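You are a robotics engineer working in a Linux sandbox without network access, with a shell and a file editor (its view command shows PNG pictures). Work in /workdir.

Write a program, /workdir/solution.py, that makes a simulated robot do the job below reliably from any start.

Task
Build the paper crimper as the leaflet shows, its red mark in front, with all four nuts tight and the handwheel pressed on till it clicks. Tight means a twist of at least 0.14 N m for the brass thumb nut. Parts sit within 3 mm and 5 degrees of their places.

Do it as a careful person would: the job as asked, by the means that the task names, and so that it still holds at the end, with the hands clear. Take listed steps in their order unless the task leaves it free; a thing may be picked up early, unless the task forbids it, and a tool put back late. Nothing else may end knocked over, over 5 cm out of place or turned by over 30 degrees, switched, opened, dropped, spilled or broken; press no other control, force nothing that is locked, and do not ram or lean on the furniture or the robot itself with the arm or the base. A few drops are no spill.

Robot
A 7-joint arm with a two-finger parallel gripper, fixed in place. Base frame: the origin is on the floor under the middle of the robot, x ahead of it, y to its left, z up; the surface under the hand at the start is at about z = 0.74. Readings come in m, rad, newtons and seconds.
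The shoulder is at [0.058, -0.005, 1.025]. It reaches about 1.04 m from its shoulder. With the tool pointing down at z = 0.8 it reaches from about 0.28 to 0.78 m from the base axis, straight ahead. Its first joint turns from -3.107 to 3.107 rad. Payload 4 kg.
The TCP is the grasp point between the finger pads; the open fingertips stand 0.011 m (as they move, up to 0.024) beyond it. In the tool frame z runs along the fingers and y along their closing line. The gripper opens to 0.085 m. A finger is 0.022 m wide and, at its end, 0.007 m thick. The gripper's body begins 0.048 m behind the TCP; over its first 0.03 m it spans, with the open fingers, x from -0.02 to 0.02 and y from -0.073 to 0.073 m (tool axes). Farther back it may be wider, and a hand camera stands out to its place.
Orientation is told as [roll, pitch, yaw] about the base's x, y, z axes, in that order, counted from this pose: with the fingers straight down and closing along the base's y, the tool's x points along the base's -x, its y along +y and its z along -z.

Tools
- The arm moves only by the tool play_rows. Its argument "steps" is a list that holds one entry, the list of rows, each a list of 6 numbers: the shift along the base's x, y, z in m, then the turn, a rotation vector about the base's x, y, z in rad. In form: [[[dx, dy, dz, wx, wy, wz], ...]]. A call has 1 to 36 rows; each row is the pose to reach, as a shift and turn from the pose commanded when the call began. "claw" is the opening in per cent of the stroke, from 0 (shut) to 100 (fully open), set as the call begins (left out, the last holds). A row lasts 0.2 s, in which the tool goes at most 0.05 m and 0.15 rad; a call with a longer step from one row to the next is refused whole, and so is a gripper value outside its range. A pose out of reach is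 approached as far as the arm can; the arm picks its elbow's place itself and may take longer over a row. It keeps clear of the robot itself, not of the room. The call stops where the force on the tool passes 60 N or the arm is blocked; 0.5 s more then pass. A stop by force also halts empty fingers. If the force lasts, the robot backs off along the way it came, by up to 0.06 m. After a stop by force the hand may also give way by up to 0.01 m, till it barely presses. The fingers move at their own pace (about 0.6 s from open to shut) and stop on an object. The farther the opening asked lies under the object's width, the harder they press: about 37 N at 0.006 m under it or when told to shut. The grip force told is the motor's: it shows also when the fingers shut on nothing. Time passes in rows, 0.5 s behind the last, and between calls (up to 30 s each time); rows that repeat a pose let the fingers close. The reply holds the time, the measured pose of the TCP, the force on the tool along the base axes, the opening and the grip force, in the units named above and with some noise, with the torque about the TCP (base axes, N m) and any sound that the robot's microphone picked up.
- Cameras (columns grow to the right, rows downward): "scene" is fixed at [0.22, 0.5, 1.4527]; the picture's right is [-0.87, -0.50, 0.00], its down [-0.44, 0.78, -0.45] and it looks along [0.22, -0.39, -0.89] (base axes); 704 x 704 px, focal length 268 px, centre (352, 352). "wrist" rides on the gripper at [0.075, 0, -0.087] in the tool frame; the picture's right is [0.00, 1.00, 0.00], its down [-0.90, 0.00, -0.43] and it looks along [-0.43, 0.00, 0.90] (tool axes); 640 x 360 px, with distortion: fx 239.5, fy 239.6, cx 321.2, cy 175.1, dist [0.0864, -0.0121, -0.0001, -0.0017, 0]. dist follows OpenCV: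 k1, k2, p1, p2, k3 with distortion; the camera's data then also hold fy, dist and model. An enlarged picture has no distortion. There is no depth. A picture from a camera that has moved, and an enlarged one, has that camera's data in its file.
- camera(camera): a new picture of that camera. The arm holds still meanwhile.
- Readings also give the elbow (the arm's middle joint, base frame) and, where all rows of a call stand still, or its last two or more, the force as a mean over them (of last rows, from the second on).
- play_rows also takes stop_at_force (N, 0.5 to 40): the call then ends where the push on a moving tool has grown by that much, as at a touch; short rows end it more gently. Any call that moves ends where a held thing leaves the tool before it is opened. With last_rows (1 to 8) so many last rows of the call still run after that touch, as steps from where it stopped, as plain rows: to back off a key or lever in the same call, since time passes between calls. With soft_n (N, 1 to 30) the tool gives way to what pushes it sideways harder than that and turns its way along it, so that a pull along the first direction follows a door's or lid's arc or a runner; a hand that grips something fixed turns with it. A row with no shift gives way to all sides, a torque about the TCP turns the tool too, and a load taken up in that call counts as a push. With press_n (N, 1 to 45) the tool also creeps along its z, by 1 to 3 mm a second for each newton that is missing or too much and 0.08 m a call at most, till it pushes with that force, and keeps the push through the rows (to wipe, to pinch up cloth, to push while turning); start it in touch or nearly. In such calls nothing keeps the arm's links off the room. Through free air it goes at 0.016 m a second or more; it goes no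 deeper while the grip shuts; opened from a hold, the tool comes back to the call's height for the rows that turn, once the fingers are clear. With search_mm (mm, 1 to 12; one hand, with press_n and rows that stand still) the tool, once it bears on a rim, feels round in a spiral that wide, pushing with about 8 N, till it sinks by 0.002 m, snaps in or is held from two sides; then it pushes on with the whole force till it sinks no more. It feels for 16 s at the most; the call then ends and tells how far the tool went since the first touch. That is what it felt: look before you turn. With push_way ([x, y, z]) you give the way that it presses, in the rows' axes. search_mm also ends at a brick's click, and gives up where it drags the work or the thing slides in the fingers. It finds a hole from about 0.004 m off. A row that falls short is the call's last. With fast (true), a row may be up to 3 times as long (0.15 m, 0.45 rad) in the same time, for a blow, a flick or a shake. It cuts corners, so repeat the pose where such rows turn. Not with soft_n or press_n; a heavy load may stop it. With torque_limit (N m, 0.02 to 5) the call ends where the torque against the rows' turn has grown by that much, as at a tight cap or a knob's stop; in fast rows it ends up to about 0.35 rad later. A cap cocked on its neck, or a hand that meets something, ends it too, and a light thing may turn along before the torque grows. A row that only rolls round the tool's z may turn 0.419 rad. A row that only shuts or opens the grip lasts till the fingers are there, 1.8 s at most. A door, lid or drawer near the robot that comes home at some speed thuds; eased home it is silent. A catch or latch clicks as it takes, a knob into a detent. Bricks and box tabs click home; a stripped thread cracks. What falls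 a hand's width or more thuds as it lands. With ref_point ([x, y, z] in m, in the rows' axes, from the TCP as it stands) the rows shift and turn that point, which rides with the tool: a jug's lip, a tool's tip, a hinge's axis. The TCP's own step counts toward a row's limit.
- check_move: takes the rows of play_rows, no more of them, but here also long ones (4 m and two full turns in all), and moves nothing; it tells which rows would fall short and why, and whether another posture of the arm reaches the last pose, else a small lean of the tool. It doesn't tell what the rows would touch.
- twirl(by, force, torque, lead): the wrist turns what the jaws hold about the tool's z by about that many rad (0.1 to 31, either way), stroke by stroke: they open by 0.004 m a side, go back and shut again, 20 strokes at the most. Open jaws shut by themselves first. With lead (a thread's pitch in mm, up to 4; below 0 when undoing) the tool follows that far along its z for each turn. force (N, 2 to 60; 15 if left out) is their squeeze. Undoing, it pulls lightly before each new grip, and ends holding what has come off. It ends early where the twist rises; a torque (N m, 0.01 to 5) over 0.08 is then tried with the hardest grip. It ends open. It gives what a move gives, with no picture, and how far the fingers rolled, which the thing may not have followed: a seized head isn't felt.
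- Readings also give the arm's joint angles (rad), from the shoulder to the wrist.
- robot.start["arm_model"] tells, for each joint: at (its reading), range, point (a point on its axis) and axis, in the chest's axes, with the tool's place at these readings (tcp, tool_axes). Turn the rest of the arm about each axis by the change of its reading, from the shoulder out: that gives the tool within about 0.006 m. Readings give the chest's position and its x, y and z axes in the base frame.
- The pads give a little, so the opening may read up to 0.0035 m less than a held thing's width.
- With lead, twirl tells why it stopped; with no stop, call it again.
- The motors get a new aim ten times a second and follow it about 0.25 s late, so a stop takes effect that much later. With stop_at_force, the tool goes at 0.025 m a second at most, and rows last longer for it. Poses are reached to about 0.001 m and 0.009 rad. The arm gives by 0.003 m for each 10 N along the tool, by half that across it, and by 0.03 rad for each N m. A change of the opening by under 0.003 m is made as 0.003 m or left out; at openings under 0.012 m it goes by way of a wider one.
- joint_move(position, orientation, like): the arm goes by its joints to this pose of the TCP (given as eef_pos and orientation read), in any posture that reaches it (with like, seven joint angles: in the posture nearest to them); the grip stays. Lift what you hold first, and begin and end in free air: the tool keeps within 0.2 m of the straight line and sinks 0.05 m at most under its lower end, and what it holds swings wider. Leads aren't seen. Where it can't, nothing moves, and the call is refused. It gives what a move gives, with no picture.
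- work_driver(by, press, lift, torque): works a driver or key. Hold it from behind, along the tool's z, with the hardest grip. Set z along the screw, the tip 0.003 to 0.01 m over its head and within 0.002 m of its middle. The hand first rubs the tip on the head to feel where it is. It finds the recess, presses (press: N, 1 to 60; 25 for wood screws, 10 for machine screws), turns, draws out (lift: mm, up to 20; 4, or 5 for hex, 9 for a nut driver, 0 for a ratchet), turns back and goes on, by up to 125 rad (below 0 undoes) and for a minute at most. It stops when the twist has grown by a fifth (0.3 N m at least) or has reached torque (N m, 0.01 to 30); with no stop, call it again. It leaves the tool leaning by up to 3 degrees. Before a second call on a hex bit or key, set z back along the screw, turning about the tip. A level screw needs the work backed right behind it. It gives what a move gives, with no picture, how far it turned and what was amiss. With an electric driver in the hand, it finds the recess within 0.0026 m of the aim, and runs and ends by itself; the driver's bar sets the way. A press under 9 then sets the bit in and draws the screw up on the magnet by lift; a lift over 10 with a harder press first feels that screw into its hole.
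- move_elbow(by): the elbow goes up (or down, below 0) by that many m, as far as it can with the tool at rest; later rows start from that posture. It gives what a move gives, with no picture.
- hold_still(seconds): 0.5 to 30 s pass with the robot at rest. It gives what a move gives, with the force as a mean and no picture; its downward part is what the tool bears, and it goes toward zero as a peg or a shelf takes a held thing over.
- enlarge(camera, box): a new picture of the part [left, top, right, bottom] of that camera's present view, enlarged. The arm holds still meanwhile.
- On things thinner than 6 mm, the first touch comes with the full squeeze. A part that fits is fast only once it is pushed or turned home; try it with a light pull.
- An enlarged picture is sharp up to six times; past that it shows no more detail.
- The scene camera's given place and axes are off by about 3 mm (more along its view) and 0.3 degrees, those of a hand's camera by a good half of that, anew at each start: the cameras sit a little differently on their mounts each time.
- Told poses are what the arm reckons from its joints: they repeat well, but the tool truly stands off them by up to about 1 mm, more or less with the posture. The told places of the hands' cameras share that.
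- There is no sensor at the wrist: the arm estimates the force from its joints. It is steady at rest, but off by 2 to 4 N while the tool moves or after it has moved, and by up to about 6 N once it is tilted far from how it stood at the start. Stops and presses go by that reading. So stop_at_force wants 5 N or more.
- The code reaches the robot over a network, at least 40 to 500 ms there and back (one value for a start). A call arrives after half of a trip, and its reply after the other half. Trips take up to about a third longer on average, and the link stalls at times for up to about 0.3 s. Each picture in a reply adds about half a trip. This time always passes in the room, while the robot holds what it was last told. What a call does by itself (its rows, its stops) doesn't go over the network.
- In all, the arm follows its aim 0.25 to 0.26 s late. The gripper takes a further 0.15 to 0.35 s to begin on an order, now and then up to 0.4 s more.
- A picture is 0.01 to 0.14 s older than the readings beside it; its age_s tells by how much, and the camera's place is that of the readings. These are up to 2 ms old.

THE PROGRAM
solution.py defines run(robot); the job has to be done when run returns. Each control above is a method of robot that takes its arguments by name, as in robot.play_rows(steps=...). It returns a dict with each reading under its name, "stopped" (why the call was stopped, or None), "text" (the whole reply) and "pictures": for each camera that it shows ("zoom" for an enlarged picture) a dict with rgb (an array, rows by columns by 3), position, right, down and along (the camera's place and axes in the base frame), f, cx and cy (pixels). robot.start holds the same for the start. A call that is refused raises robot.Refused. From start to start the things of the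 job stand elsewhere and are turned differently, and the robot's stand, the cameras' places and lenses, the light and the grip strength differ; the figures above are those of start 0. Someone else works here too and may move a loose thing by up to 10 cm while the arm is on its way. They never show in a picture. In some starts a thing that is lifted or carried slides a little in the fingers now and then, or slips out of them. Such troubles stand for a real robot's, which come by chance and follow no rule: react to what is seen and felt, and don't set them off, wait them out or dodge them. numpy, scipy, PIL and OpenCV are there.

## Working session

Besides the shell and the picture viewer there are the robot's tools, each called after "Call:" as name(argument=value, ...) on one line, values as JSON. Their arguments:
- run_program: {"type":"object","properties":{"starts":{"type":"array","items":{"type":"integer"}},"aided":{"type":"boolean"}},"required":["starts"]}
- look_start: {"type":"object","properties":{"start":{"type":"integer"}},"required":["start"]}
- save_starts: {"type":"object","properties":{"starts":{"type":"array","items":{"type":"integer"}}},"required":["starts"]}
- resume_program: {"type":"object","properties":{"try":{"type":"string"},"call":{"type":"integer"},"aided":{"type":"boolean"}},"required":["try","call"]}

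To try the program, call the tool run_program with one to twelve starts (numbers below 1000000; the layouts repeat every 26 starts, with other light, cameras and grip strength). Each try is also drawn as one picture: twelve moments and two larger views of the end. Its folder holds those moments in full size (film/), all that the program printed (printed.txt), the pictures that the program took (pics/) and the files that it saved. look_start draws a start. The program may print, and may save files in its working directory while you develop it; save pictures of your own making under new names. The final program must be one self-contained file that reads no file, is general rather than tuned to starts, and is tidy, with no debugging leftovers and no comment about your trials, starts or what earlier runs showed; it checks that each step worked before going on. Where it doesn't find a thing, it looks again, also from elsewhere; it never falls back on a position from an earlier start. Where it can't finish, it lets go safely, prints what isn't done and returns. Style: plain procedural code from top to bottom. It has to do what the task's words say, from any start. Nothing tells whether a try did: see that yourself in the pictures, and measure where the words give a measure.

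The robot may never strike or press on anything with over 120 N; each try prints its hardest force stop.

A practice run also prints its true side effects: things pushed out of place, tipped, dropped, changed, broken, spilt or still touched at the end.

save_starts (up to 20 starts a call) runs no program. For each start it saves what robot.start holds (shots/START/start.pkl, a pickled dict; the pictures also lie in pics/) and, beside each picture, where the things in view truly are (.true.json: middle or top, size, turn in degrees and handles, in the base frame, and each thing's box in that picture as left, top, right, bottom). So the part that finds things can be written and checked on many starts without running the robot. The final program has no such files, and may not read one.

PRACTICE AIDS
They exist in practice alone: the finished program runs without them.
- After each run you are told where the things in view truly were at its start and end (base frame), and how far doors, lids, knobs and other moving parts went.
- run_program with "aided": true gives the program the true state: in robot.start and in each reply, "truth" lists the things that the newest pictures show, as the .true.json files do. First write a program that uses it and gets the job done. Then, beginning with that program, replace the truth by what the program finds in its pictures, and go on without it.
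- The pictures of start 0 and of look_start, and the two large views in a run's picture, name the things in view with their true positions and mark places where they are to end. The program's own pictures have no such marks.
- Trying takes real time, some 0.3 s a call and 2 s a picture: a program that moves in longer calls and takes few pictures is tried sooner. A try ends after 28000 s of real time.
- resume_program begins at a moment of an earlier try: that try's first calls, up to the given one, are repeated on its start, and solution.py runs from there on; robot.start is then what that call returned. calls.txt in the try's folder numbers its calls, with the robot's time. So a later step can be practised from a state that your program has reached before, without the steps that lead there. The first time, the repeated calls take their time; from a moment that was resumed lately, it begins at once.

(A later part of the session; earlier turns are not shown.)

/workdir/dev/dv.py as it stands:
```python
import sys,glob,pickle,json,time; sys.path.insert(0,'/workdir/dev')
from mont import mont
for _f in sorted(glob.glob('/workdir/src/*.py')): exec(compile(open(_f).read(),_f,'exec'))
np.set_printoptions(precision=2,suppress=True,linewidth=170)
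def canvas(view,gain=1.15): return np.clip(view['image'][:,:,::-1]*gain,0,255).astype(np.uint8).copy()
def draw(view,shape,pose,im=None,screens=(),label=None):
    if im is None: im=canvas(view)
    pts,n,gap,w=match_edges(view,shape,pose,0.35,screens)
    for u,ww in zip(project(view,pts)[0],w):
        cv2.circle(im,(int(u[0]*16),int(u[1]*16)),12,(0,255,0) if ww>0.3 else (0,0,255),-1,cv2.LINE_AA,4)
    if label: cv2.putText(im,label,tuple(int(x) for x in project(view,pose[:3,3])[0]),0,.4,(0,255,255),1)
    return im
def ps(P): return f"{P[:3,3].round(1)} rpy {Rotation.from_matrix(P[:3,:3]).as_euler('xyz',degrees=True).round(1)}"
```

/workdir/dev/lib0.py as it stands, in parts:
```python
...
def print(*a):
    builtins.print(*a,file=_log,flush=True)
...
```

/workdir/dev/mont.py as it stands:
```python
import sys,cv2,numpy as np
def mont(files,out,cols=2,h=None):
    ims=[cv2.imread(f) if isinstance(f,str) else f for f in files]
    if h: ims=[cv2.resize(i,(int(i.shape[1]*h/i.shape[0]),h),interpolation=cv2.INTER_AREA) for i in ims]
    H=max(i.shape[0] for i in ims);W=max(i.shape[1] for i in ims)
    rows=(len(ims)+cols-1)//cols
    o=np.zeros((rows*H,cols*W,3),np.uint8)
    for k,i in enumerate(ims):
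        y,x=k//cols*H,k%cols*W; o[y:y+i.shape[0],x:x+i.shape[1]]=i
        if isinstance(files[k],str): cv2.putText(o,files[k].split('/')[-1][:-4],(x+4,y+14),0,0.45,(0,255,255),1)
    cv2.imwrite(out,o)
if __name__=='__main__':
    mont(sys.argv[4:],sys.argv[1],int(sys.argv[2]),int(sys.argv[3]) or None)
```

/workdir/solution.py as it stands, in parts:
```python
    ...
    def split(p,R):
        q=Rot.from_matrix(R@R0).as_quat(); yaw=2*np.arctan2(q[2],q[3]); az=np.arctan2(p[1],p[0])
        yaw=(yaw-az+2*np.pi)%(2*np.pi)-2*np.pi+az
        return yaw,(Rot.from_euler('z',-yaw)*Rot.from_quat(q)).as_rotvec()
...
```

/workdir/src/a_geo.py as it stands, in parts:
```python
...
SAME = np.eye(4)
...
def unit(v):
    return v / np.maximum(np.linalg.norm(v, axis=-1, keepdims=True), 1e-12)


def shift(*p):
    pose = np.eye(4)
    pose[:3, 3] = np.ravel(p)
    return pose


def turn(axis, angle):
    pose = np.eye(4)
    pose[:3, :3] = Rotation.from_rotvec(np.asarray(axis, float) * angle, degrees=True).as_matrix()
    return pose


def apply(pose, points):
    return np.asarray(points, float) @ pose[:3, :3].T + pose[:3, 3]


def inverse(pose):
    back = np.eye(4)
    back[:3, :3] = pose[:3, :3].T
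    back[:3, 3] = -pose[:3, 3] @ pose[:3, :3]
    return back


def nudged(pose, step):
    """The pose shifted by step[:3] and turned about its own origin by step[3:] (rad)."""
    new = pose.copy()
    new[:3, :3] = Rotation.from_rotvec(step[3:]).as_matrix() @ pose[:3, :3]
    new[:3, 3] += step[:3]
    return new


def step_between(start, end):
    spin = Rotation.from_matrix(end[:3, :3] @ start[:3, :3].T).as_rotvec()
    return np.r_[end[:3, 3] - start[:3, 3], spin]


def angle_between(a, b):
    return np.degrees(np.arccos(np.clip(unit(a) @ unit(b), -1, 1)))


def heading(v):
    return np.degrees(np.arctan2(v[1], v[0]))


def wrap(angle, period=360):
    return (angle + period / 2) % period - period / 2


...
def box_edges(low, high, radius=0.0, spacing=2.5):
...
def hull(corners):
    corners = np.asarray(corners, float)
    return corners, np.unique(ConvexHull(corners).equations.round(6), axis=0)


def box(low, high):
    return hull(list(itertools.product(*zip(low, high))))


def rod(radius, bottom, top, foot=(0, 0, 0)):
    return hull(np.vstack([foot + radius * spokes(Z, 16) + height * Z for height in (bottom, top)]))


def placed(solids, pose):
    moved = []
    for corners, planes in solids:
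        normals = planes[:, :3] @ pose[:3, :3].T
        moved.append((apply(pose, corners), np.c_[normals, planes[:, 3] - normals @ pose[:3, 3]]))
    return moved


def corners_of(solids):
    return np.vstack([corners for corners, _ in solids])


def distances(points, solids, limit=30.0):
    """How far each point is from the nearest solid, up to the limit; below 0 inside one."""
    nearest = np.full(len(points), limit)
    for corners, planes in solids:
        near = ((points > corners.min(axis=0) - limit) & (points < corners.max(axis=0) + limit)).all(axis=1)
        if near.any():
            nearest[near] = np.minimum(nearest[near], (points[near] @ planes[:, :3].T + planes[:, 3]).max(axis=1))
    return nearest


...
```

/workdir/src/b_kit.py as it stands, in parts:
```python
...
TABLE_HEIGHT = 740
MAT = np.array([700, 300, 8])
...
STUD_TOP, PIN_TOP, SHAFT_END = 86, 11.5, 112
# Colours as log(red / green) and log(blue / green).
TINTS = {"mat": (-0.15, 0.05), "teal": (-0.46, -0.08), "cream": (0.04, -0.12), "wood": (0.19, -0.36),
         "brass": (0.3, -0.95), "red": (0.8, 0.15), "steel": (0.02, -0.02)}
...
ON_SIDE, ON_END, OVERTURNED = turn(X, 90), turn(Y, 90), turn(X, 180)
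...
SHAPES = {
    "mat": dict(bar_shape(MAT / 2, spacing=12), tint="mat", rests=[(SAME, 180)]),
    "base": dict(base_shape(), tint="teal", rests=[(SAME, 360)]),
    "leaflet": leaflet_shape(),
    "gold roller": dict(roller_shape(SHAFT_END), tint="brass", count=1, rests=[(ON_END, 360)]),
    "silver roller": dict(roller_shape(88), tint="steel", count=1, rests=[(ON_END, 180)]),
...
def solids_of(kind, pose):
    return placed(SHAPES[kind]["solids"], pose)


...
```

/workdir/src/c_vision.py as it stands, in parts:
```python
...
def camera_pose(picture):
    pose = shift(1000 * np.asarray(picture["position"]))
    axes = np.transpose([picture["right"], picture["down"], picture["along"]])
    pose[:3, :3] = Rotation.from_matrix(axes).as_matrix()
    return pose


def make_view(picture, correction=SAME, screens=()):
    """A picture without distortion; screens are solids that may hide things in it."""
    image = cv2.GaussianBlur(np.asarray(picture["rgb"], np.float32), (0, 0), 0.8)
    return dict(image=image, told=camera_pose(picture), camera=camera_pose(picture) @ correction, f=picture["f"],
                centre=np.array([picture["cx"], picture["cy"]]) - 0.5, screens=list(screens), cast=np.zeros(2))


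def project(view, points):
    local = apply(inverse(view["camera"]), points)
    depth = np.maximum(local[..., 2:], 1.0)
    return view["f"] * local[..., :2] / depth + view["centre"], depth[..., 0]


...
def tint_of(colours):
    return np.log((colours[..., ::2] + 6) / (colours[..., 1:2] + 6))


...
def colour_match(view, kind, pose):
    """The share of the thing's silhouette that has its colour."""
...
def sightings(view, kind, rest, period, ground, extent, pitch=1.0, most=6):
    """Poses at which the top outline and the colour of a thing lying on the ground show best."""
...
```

View /tmp/a.png

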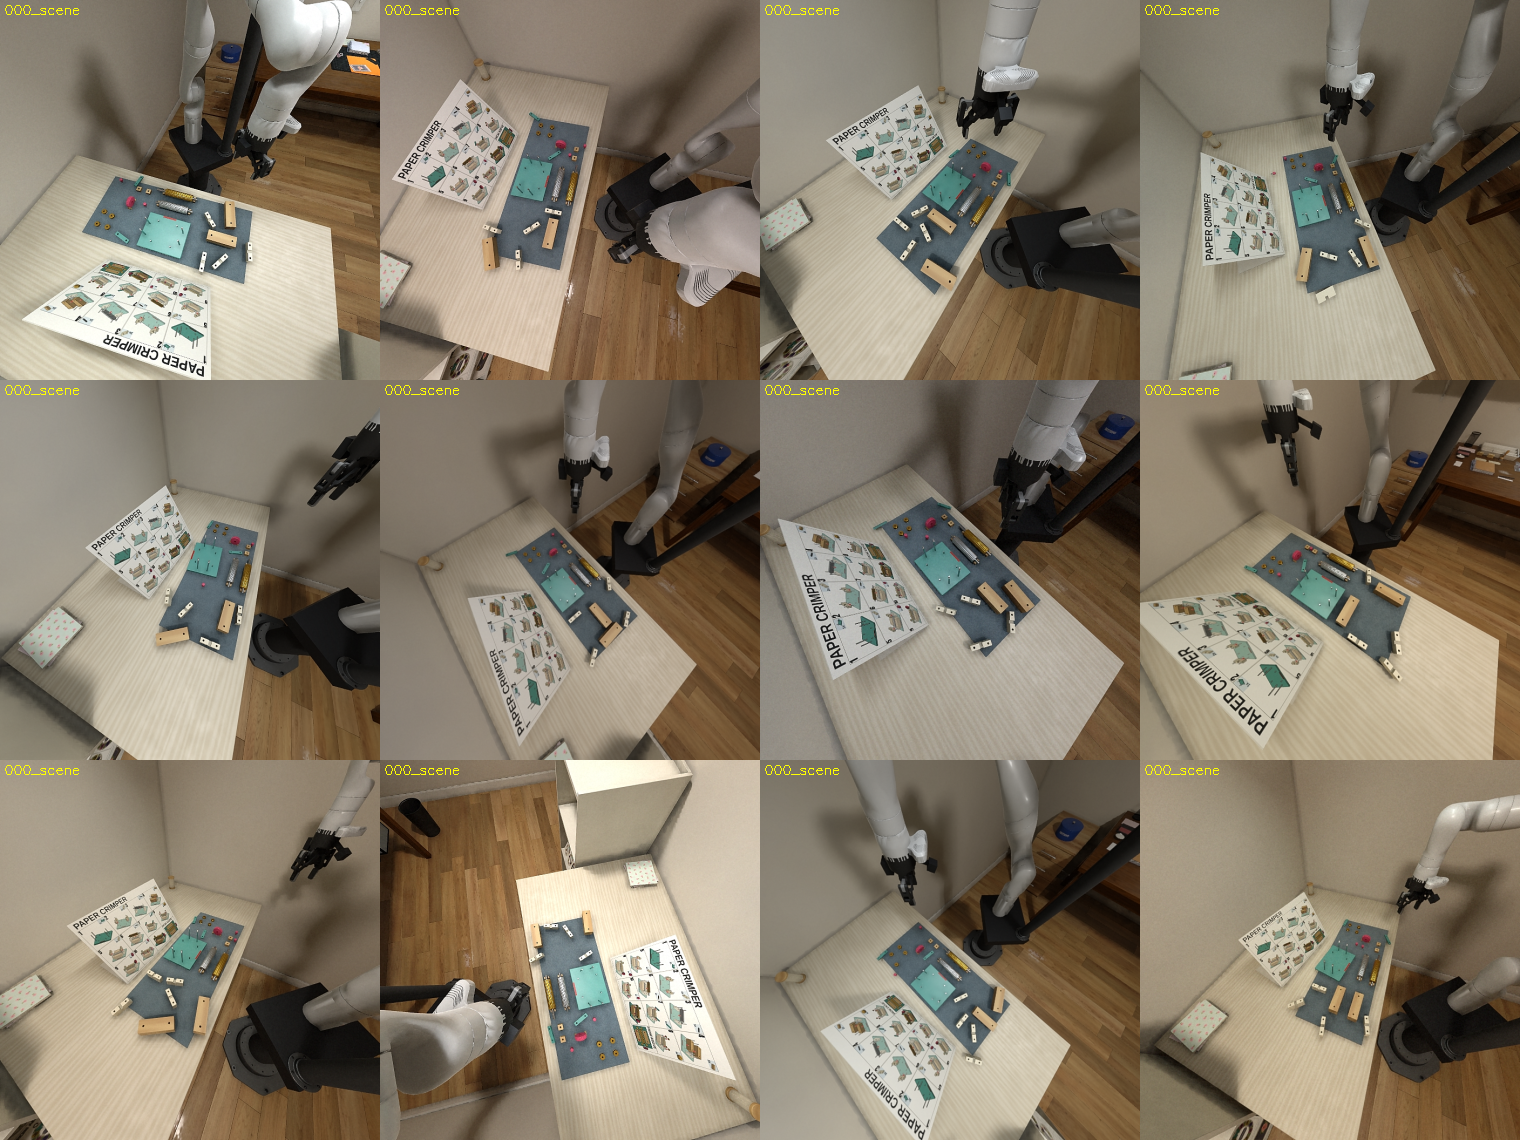

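```bash
cd /workdir && python3 - <<'E'
import re
p='src/b_kit.py'; s=open(p).read()
s=s.replace('''TINTS = {"mat": (-0.15, 0.05), "teal": (-0.46, -0.08), "cream": (0.04, -0.12), "wood": (0.19, -0.36),''','''TINTS = {"mat": (-0.11, 0.03), "teal": (-0.42, -0.06), "cream": (0.06, -0.13), "wood": (0.21, -0.38),''')
open(p,'w').write(s)
p='src/a_geo.py'; s=open(p).read()
s=s.replace('''def distances(points''','''def skin(solid, spacing):
    """Points all over a solid's surface."""
    corners, points = solid[0], []
    for triangle in corners[ConvexHull(corners).simplices]:
        count = int(2 * np.ptp(triangle, axis=0).max() / spacing) + 1
        i, j = np.tril_indices(count + 1)
        points.append(np.c_[count - i, i - j, j] @ triangle / count)
    points = np.vstack(points)
    return np.vstack([corners, points[np.unique(np.round(points / spacing), axis=0, return_index=True)[1]]])


def distances(points''')
s=s.replace('''def rod(radius''','''def prism(half, profile):
    return hull([(x, y, z) for x in (-half, half) for y, z in profile])


def rod(radius''')
open(p,'w').write(s)
E
cat > src/d_arm.py <<'E'


# ---------------------------------------------------------------- the arm
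# The dict "cell" holds the robot, its latest readings and all that is known about the things.

UPPER_ARM, FOREARM, WRIST_TO_TCP, REACH, STROKE = 420.8, 314.4, 309.5, 728, 85
DOWN = turn(Y, 180)

# A finger is given from the middle of its pad's front edge, the rest of the hand from the TCP.
FINGER = [box((-11, 0, -37.5), (11, 6.6, 0)), prism(7.5, [(6, -3), (13, -6), (32, -46), (6, -46)]),
          box((-19.5, 1, -80), (19.5, 32, -43))]
PALM = [box((-20, -64, -95), (20, 64, -54)), rod(46, -310, -78), box((40, -22, -115), (100, 22, -72)),
        box((30, -48, -180), (85, 48, -148)), box((-68, -20, -150), (-30, 20, -98))]
FINGER_SKIN = np.vstack([skin(solid, spacing) for solid, spacing in zip(FINGER, (3, 3, 6))])
PALM_SKIN = np.vstack([skin(solid, spacing) for solid, spacing in zip(PALM, (6, 14, 6, 10, 8))])


class Trouble(Exception):
    """A step has not gone as planned."""


def fingertip(width):
    """How far the fingertips stand beyond the TCP at an opening."""
    return np.sqrt(57.5 ** 2 - (width / 2 - 5.5) ** 2) - 33


def finger_poses(width):
    return [turn(Z, angle) @ shift(0, width / 2, fingertip(width)) for angle in (0, 180)]


def hand_points(width):
    return np.vstack([apply(pose, FINGER_SKIN) for pose in finger_poses(width)] + [PALM_SKIN])


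def take_in(cell, reply):
    tool = shift(1000 * np.asarray(reply["eef_pos"]))
    tool[:3, :3] = Rotation.from_euler("xyz", reply["orientation"]).as_matrix()
    cell.update(tool=tool @ DOWN, width=1000 * reply["gripper_width"], force=np.asarray(reply["ft_force"]),
                last_joint=np.degrees(reply["joint angles"][-1]))
    return reply


def wrist_from_shoulder(cell, tool):
    return apply(tool, -WRIST_TO_TCP * Z) - cell["shoulder"]


def stance(cell, tool, winding=0):
    """Splits the tool's orientation into a heading and a lean (a rotation vector, rad).

    Also gives how far the wrist is wound from the middle of its range, where the camera is on the
    side away from the robot; of all such angles the one nearest to the winding given.
    """
    spin = Rotation.from_matrix((tool @ DOWN)[:3, :3] @ np.diag([-1, -1, 1]))
    azimuth = heading(wrist_from_shoulder(cell, tool))
    winding += wrap(2 * heading(spin.as_quat()[[3, 2]]) - azimuth - winding)
    return azimuth + winding, (Rotation.from_euler("z", -azimuth - winding, degrees=True) * spin).as_rotvec(), winding


def tool_at(position, facing, lean=(0, 0, 0)):
    """The tool pointing down but for the lean, with its camera on the side that it faces."""
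    return shift(position) @ turn(Z, facing) @ turn(np.degrees(lean), 1) @ OVERTURNED


def strain(cell, tool):
    """How awkward a pose is for the arm: about 0 if it is easy, infinite if it is out of reach."""
    out = wrist_from_shoulder(cell, tool)
    span = np.linalg.norm(out)
    if not 260 < span < REACH:
        return np.inf
    rise = np.arcsin(out[2] / span) - np.arccos((span ** 2 + FOREARM ** 2 - UPPER_ARM ** 2) / (2 * span * FOREARM))
    forearm = (np.cos(rise) * unit(out * (1, 1, 0)) + np.sin(rise) * Z) @ tool[:3, :3]
    bend, winding = angle_between(forearm, Z), max(abs(heading(forearm)), abs(stance(cell, tool)[2]))
    if not 15 < bend < 114 or winding > 165:
        return np.inf
    return (winding / 110) ** 4 + (max(0, span - 700) / 18) ** 2 + (max(0, 35 - bend) / 12) ** 2


def within_reach(cell, tool):
    out = wrist_from_shoulder(cell, tool)
    spare = np.sqrt(REACH ** 2 - out[2] ** 2) - np.linalg.norm(out[:2])
    return shift(min(0, spare) * unit(out * (1, 1, 0))) @ tool


def leg(cell, start, end, pace=45.0):
    """Poses, one for each row, from start to end, turning the way that the wrist has room for."""
    first = np.r_[start[:3, 3], np.hstack(stance(cell, start, cell["last_joint"])[:2])]
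    last = np.r_[end[:3, 3], np.hstack(stance(cell, end)[:2])]
    if abs(wrap(last[3] - first[3])) < 12:
        last[3] = first[3] + wrap(last[3] - first[3])
    change = last - first
    swing = np.hypot(np.radians(change[3]), np.linalg.norm(change[4:]))
    count = int(max(np.linalg.norm(change[:3]) / pace, swing / 0.135)) + 1
    return [tool_at(at[:3], at[3], at[4:]) for at in np.linspace(first, last, count + 1)[1:]]


def play(cell, poses, opening=None, **options):
    """Takes the tool through the poses; tells why it stopped short, if it did."""
    if opening is not None:
        options["claw"] = float(np.clip(100 * opening / STROKE, 0, 100))
    start = cell["tool"]
    for first in range(0, len(poses), 36):
        rows = [(step_between(start, pose) / (1000, 1000, 1000, 1, 1, 1)).tolist() for pose in poses[first:first + 36]]
        try:
            reply = take_in(cell, cell["robot"].play_rows(steps=[rows], **options))
        except cell["robot"].Refused as refusal:
            raise Trouble(f"a move was refused: {refusal}")
        if reply["stopped"]:
            return reply["stopped"]
        start = poses[first:first + 36][-1]
    return None


def check_arrival(cell, goal, stopped):
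    off = step_between(cell["tool"], goal)
    if np.linalg.norm(off[:3]) > 4 or np.linalg.norm(off[3:]) > 0.05:
        raise Trouble(f"the hand did not get there ({stopped or 'out of reach'})")


def move(cell, goal, pace=45.0, opening=None, **options):
    check_arrival(cell, goal, play(cell, leg(cell, cell["tool"], goal, pace), opening, **options))


def set_opening(cell, opening):
    play(cell, [cell["tool"]], opening)


def raised(cell, tool):
    """The tool lifted, if need be, till it and its load clear everything on the mat."""
    points = np.vstack([apply(pose, FINGER[0][0]) for pose in finger_poses(0) + finger_poses(STROKE)] + [corners_of(PALM)])
    if cell["held"]:
        points = np.vstack([points, corners_of(solids_of(cell["held"]["kind"], cell["held"]["grip"]))])
    return shift(max(0, cell["base"][2, 3] + STUD_TOP + 14 - apply(tool, points)[:, 2].min()) * Z) @ tool


def travel(cell, goal, opening=None):
    """Goes up, across and down to the goal."""
    start = cell["tool"]
    poses = [start]
    above = [within_reach(cell, raised(cell, pose)) for pose in (start, goal)]
    across = [within_reach(cell, raised(cell, pose)) for pose in leg(cell, *above, 40)]
    for pose in [above[0], above[0]] + across + [above[1], goal]:
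        gap = step_between(poses[-1], pose)
        count = int(np.linalg.norm(gap[:3]) / 48) + 1
        poses += [nudged(poses[-1], gap * (i + 1) / count) for i in range(count)]
    check_arrival(cell, goal, play(cell, poses[1:], opening))
E
cat > src/e_look.py <<'E'


# ---------------------------------------------------------------- looking

ABOVE_FINGERS = [138, 0, 502, 205]
PAD = dict(edges=box_edges((-11, 0, -37.5), (11, 6.6, 0), spacing=1.5), solids=FINGER[:1])


def standing_solids(cell, but=None):
    """The base, what is built on it and all that lies about."""
    solids = solids_of("base", cell["base"])
    for thing in cell["built"] + cell["loose"]:
        if thing is not but:
            solids += solids_of(thing["kind"], thing["pose"])
    return solids


def wrist_view(cell, frame):
    picture = cell["robot"].enlarge(camera="wrist", box=frame)["pictures"]["zoom"]
    cell["tool"] = camera_pose(picture) @ inverse(cell["mount"])
    fingers = [solid for pose in finger_poses(cell["width"]) for solid in placed(FINGER, cell["tool"] @ pose)]
    return dict(make_view(picture, cell["correction"], fingers), cast=cell["cast"], tool=cell["tool"])


def view_of(cell, points, margin):
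    """An enlarged wrist picture of the points and a margin round them."""
    pixels, depth = project(dict(cell["lens"], camera=cell["tool"] @ cell["mount"]), points)
    margin = margin * cell["lens"]["f"] / np.median(depth)
    low, high = np.clip([pixels.min(axis=0) - margin, pixels.max(axis=0) + margin], 0, (640, 360))
    size = np.array([16, 9]) * np.clip(((high - low) / (16, 9)).max(), 6.7, 36)
    corner = np.clip((low + high - size) / 2, 0, (640, 360) - size)
    return wrist_view(cell, [int(v) for v in np.r_[corner, corner + size]])


def viewpoint(cell, target, distance, facing):
    """A pose from which the wrist camera sees the target above the fingers, as steeply as it can."""
    aim = cell["mount"] @ shift(distance * unit(np.array([0, -0.29, 1])))
    for lean in (10, 20, 30, 40):
        tool = tool_at((0, 0, 0), facing, -np.radians(lean) * Y)
        tool = shift(target - (tool @ aim)[:3, 3]) @ tool
        if strain(cell, tool) < 8:
            break
    return within_reach(cell, tool)


def best_sighting(view, kind, ground, extent, pitch, slack, reaches):
    found = [(SAME, 0)]
    for guess in sightings(view, kind, SAME, 180, ground, extent, pitch, 3):
        pose, match = fit([view], SHAPES[kind], guess, slack, reaches=reaches)
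        found.append((pose, match * colour_match(view, kind, pose)))
    return max(found, key=lambda pair: pair[1])


def find_mat(cell, picture):
    """Finds the mat and the base roughly in the scene picture; tells whether both showed."""
    view = make_view(picture)
    view["cast"] = np.median(tint_of(view["image"]), axis=(0, 1)) - TINTS["cream"]
    reaches = (12, 8, 6, 4, 3, 2, 2)
    mat, match = best_sighting(view, "mat", shift(TABLE_HEIGHT * Z), (1200, 1200), 8, (20, 20, 2, 0.2, 0.2, 5), reaches)
    if match < 0.2:
        return False
    cell["mat"] = mat @ turn(Z, 0 if mat[:2, 1] @ mat[:2, 3] > 0 else 180) @ shift(MAT[2] / 2 * Z)
    cell["base"], match = best_sighting(view, "base", cell["mat"], MAT[:2] / 2 + 80, 3, (8, 8, 2, 0.2, 0.2, 5), reaches[2:])
    return match > 0.2
E
cat > /tmp/t3.py <<'E'
exec(open('dev/dv.py').read())
print(len(FINGER_SKIN),len(PALM_SKIN),fingertip(85),fingertip(16),fingertip(0))
for s in range(13):
    t=time.time()
    st=pickle.load(open(f'shots/{s}/start.pkl','rb'))
    cell={'shoulder':np.array([60,0,1025.])}; take_in(cell,st)
    ok=find_mat(cell,st['pictures']['scene'])
    tr=json.load(open(glob.glob(f'shots/{s}/pics/*scene.true.json')[0]))['things']
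    b=[t for t in tr if t['name']=='crimper base'][0]
    f,l,w=stance(cell,cell['tool'],cell['last_joint'])
    print(s,ok,ps(cell['mat']),ps(cell['base']),b['centre'],b['yaw'],round(time.time()-t,1),round(w),round(cell['last_joint']),np.abs(tool_at(cell['tool'][:3,3],f,l)-cell['tool']).max())
E
python3 /tmp/t3.py
```

```text
808 1924 11.014202253363628 24.445626465380286 24.23635208501674
0 True [438.5 283.2 745.5] rpy [ -0.    0.1 -45.2] [504.1 336.6 759.4] rpy [  0.1   0.1 -34.8] [0.51, 0.336, 0.798] 145.0 1.6 167 148 1.2246467991473532e-16
1 True [382.7 410.7 747.9] rpy [ -0.1   0.1 -42.5] [423.9 452.8 759.7] rpy [ -0.2   0.2 -42.3] [0.426, 0.454, 0.798] -43.0 1.8 96 95 1.231653667943533e-16
2 True [336.7 458.8 748.6] rpy [  0.   -0.  -43.6] [380.  502.4 760.6] rpy [ -0.   -0.  -43.8] [0.378, 0.505, 0.798] -44.0 1.7 79 78 1.235990476633475e-16
3 True [307.2 423.6 746.3] rpy [ -0.    0.  -45.2] [352.3 465.9 757.5] rpy [ -0.    0.  -45.2] [0.346, 0.466, 0.798] -45.0 1.5 129 128 2.220446049250313e-16
4 True [404.4 393.9 747.2] rpy [ -0.    0.1 -44.9] [447.8 435.6 760.6] rpy [ -0.    0.2 -45. ] [0.452, 0.431, 0.798] -45.0 1.6 142 141 1.2246467991473532e-16
5 True [479.6 382.3 745.8] rpy [  0.    0.  -45.2] [557.1 422.8 760.5] rpy [  0.1  -0.  -39.1] [0.559, 0.429, 0.798] 141.0 1.5 158 143 1.2246467991473532e-16
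6 True [412.9 316.5 745. ] rpy [  0.    0.  -44.8] [455.2 358.8 758. ] rpy [  0.    0.  -44.7] [0.452, 0.36, 0.798] -45.0 1.7 163 139 1.227316859253591e-16
7 True [412.9 384.1 745.2] rpy [  0.1  -0.  -45. ] [454.2 424.9 756.8] rpy [  0.1  -0.1 -44.7] [0.452, 0.431, 0.798] -45.0 1.7 122 122 1.2246467991473532e-16
8 True [379.  410.  748.1] rpy [ -0.    0.  -43.1] [419.5 452.1 760.6] rpy [ -0.   0. -43.] [0.418, 0.454, 0.798] -43.0 1.6 157 137 1.227316859253591e-16
9 True [442.1 358.8 751. ] rpy [  0.   -0.1 -44.9] [485.9 401.1 765. ] rpy [  0.1  -0.1 -44.8] [0.487, 0.395, 0.798] -45.0 1.1 -166 -157 1.2246467991473532e-16
10 True [441.8 494.9 746.1] rpy [ -0.    0.  -44.7] [484.2 537.4 759.2] rpy [ -0.    0.  -44.7] [0.487, 0.537, 0.798] -45.0 1.2 125 124 2.220446049250313e-16
11 True [446.1 426.3 745.6] rpy [  0.    0.  -44.8] [488.2 469.1 759.4] rpy [ -0.    0.  -44.8] [0.487, 0.466, 0.798] -45.0 1.3 161 146 1.2270936418200041e-16
12 True [441.2 358.9 743.1] rpy [ -0.    0.2 -44.9] [486.7 431.5 755.2] rpy [  0.   -0.2 125.9] [0.486, 0.431, 0.798] -54.0 1.2 166 143 1.227316859253591e-16
```

```bash
cd /workdir && cat > dev/spy.py <<'E'


# ================= development only =================
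import builtins as _b, pickle as _pk, time as _t, traceback as _tb
_log = open("log.txt", "w")
_T0 = _t.time()
def log(*a):
    _b.print(f"[{_t.time()-_T0:6.0f}]", *a, file=_log, flush=True)
def print(*a):
    log("PRINT", *a); _b.print(*a)
np.set_printoptions(precision=2, suppress=True, linewidth=200)
def ps(P): return f"{P[:3,3].round(2)} rpy {Rotation.from_matrix(P[:3,:3]).as_euler('xyz',degrees=True).round(1)}"
_STD = ('clock','eef_pos','orientation','ft_force','moment','gripper_width','grasp_force','joint angles','elbow','chest position','chest axes',"joints allow a turn about the tool's z of")
class Spy:
    def __init__(self, robot):
        self._r = robot; self.start = robot.start; self.Refused = robot.Refused; self.n = 0
    def __getattr__(self, name):
        def call(**kw):
            self.n += 1
            short = {k: (f"{len(v[0])} rows to {(np.array(v[0][-1])*[1000,1000,1000,57.3,57.3,57.3]).round(1)}" if k == 'steps' else v) for k, v in kw.items()}
            try:
                r = getattr(self._r, name)(**kw)
            except self.Refused as e:
                log(f"#{self.n}", name, short, "REFUSED", e); raise
            if 'eef_pos' in r:
                extra = [l for l in r['text'].split('\n') if l.split(':')[0] not in _STD]
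                log(f"#{self.n}", name, short, f"-> t={r['clock']} p={(1000*np.array(r['eef_pos'])).round(1)} o={np.degrees(r['orientation']).round(1)} F={r['ft_force']} M={r['moment']} w={1000*r['gripper_width']:.1f} g={r['grasp_force']} q={r['joint angles']}", r['stopped'] or '', extra or '')
            else:
                log(f"#{self.n}", name, short, [(k, p['rgb'].shape, p['f']) for k, p in r.get('pictures', {}).items()])
            self.last = r
            return r
        return call
E
cat > dev/build.py <<'E'
import sys,glob
s=''.join(open(f).read() for f in sorted(glob.glob('/workdir/src/*.py')))
for f in sys.argv[1:]: s+=open('/workdir/dev/'+f).read()
compile(s,'solution.py','exec')
open('/workdir/solution.py','w').write(s); print(len(s.split('\n')),'lines')
E
cat > dev/e4.py <<'E'
def run(robot):
    robot=Spy(robot)
    model=robot.start['arm_model']
    cell=dict(robot=robot,held=None,built=[],loose=[],correction=SAME,cast=np.zeros(2),shoulder=1000*(np.add(model['point'][1],robot.start['chest position'])))
    take_in(cell,robot.start)
    w=robot.start['pictures']['wrist']
    cell['mount']=inverse(cell['tool'])@camera_pose(w); cell['lens']=dict(f=w['f'],centre=np.array([w['cx'],w['cy']]))
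    find_mat(cell,robot.start['pictures']['scene'])
    data=[]
    def keep(tag): data.append(dict(tag=tag,pic=robot.last['pictures']['zoom'],tool=cell['tool'],w=cell['width']))
    try:
        out=heading(cell['base'][:3,3])
        sign=1 if cell['last_joint']>0 else -1
        for a in (80,-80,0):
            travel(cell,viewpoint(cell,cell['base'][:3,3],250,out+sign*a))
            wrist_view(cell,ABOVE_FINGERS); keep('base')
        travel(cell,tool_at(apply(cell['base'],(0,0,125))+45*unit(cell['base'][:3,3]*(1,1,0)),out),opening=40)
        view_of(cell,np.vstack([apply(cell['tool']@p,FINGER[0][0]) for p in finger_poses(cell['width'])]),4); keep('finger')
        if robot.start['eef_pos'][0]>0.47 and robot.start['eef_pos'][1]>0: wrist_view(cell,[280,50,360,300])
        for x,y in [(-290,100),(-290,-100),(0,-100),(290,-100),(290,100),(0,100)]:
            travel(cell,viewpoint(cell,apply(cell['mat'],(x,y,0)),330,heading(cell['mat'][:,1])),opening=85)
            wrist_view(cell,ABOVE_FINGERS); keep('survey')
    finally:
        _pk.dump(dict(data=data,cell={k:v for k,v in cell.items() if k!='robot'}),open('data.pkl','wb'))
E
python3 dev/build.py spy.py e4.py
```

```text
756 lines
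```

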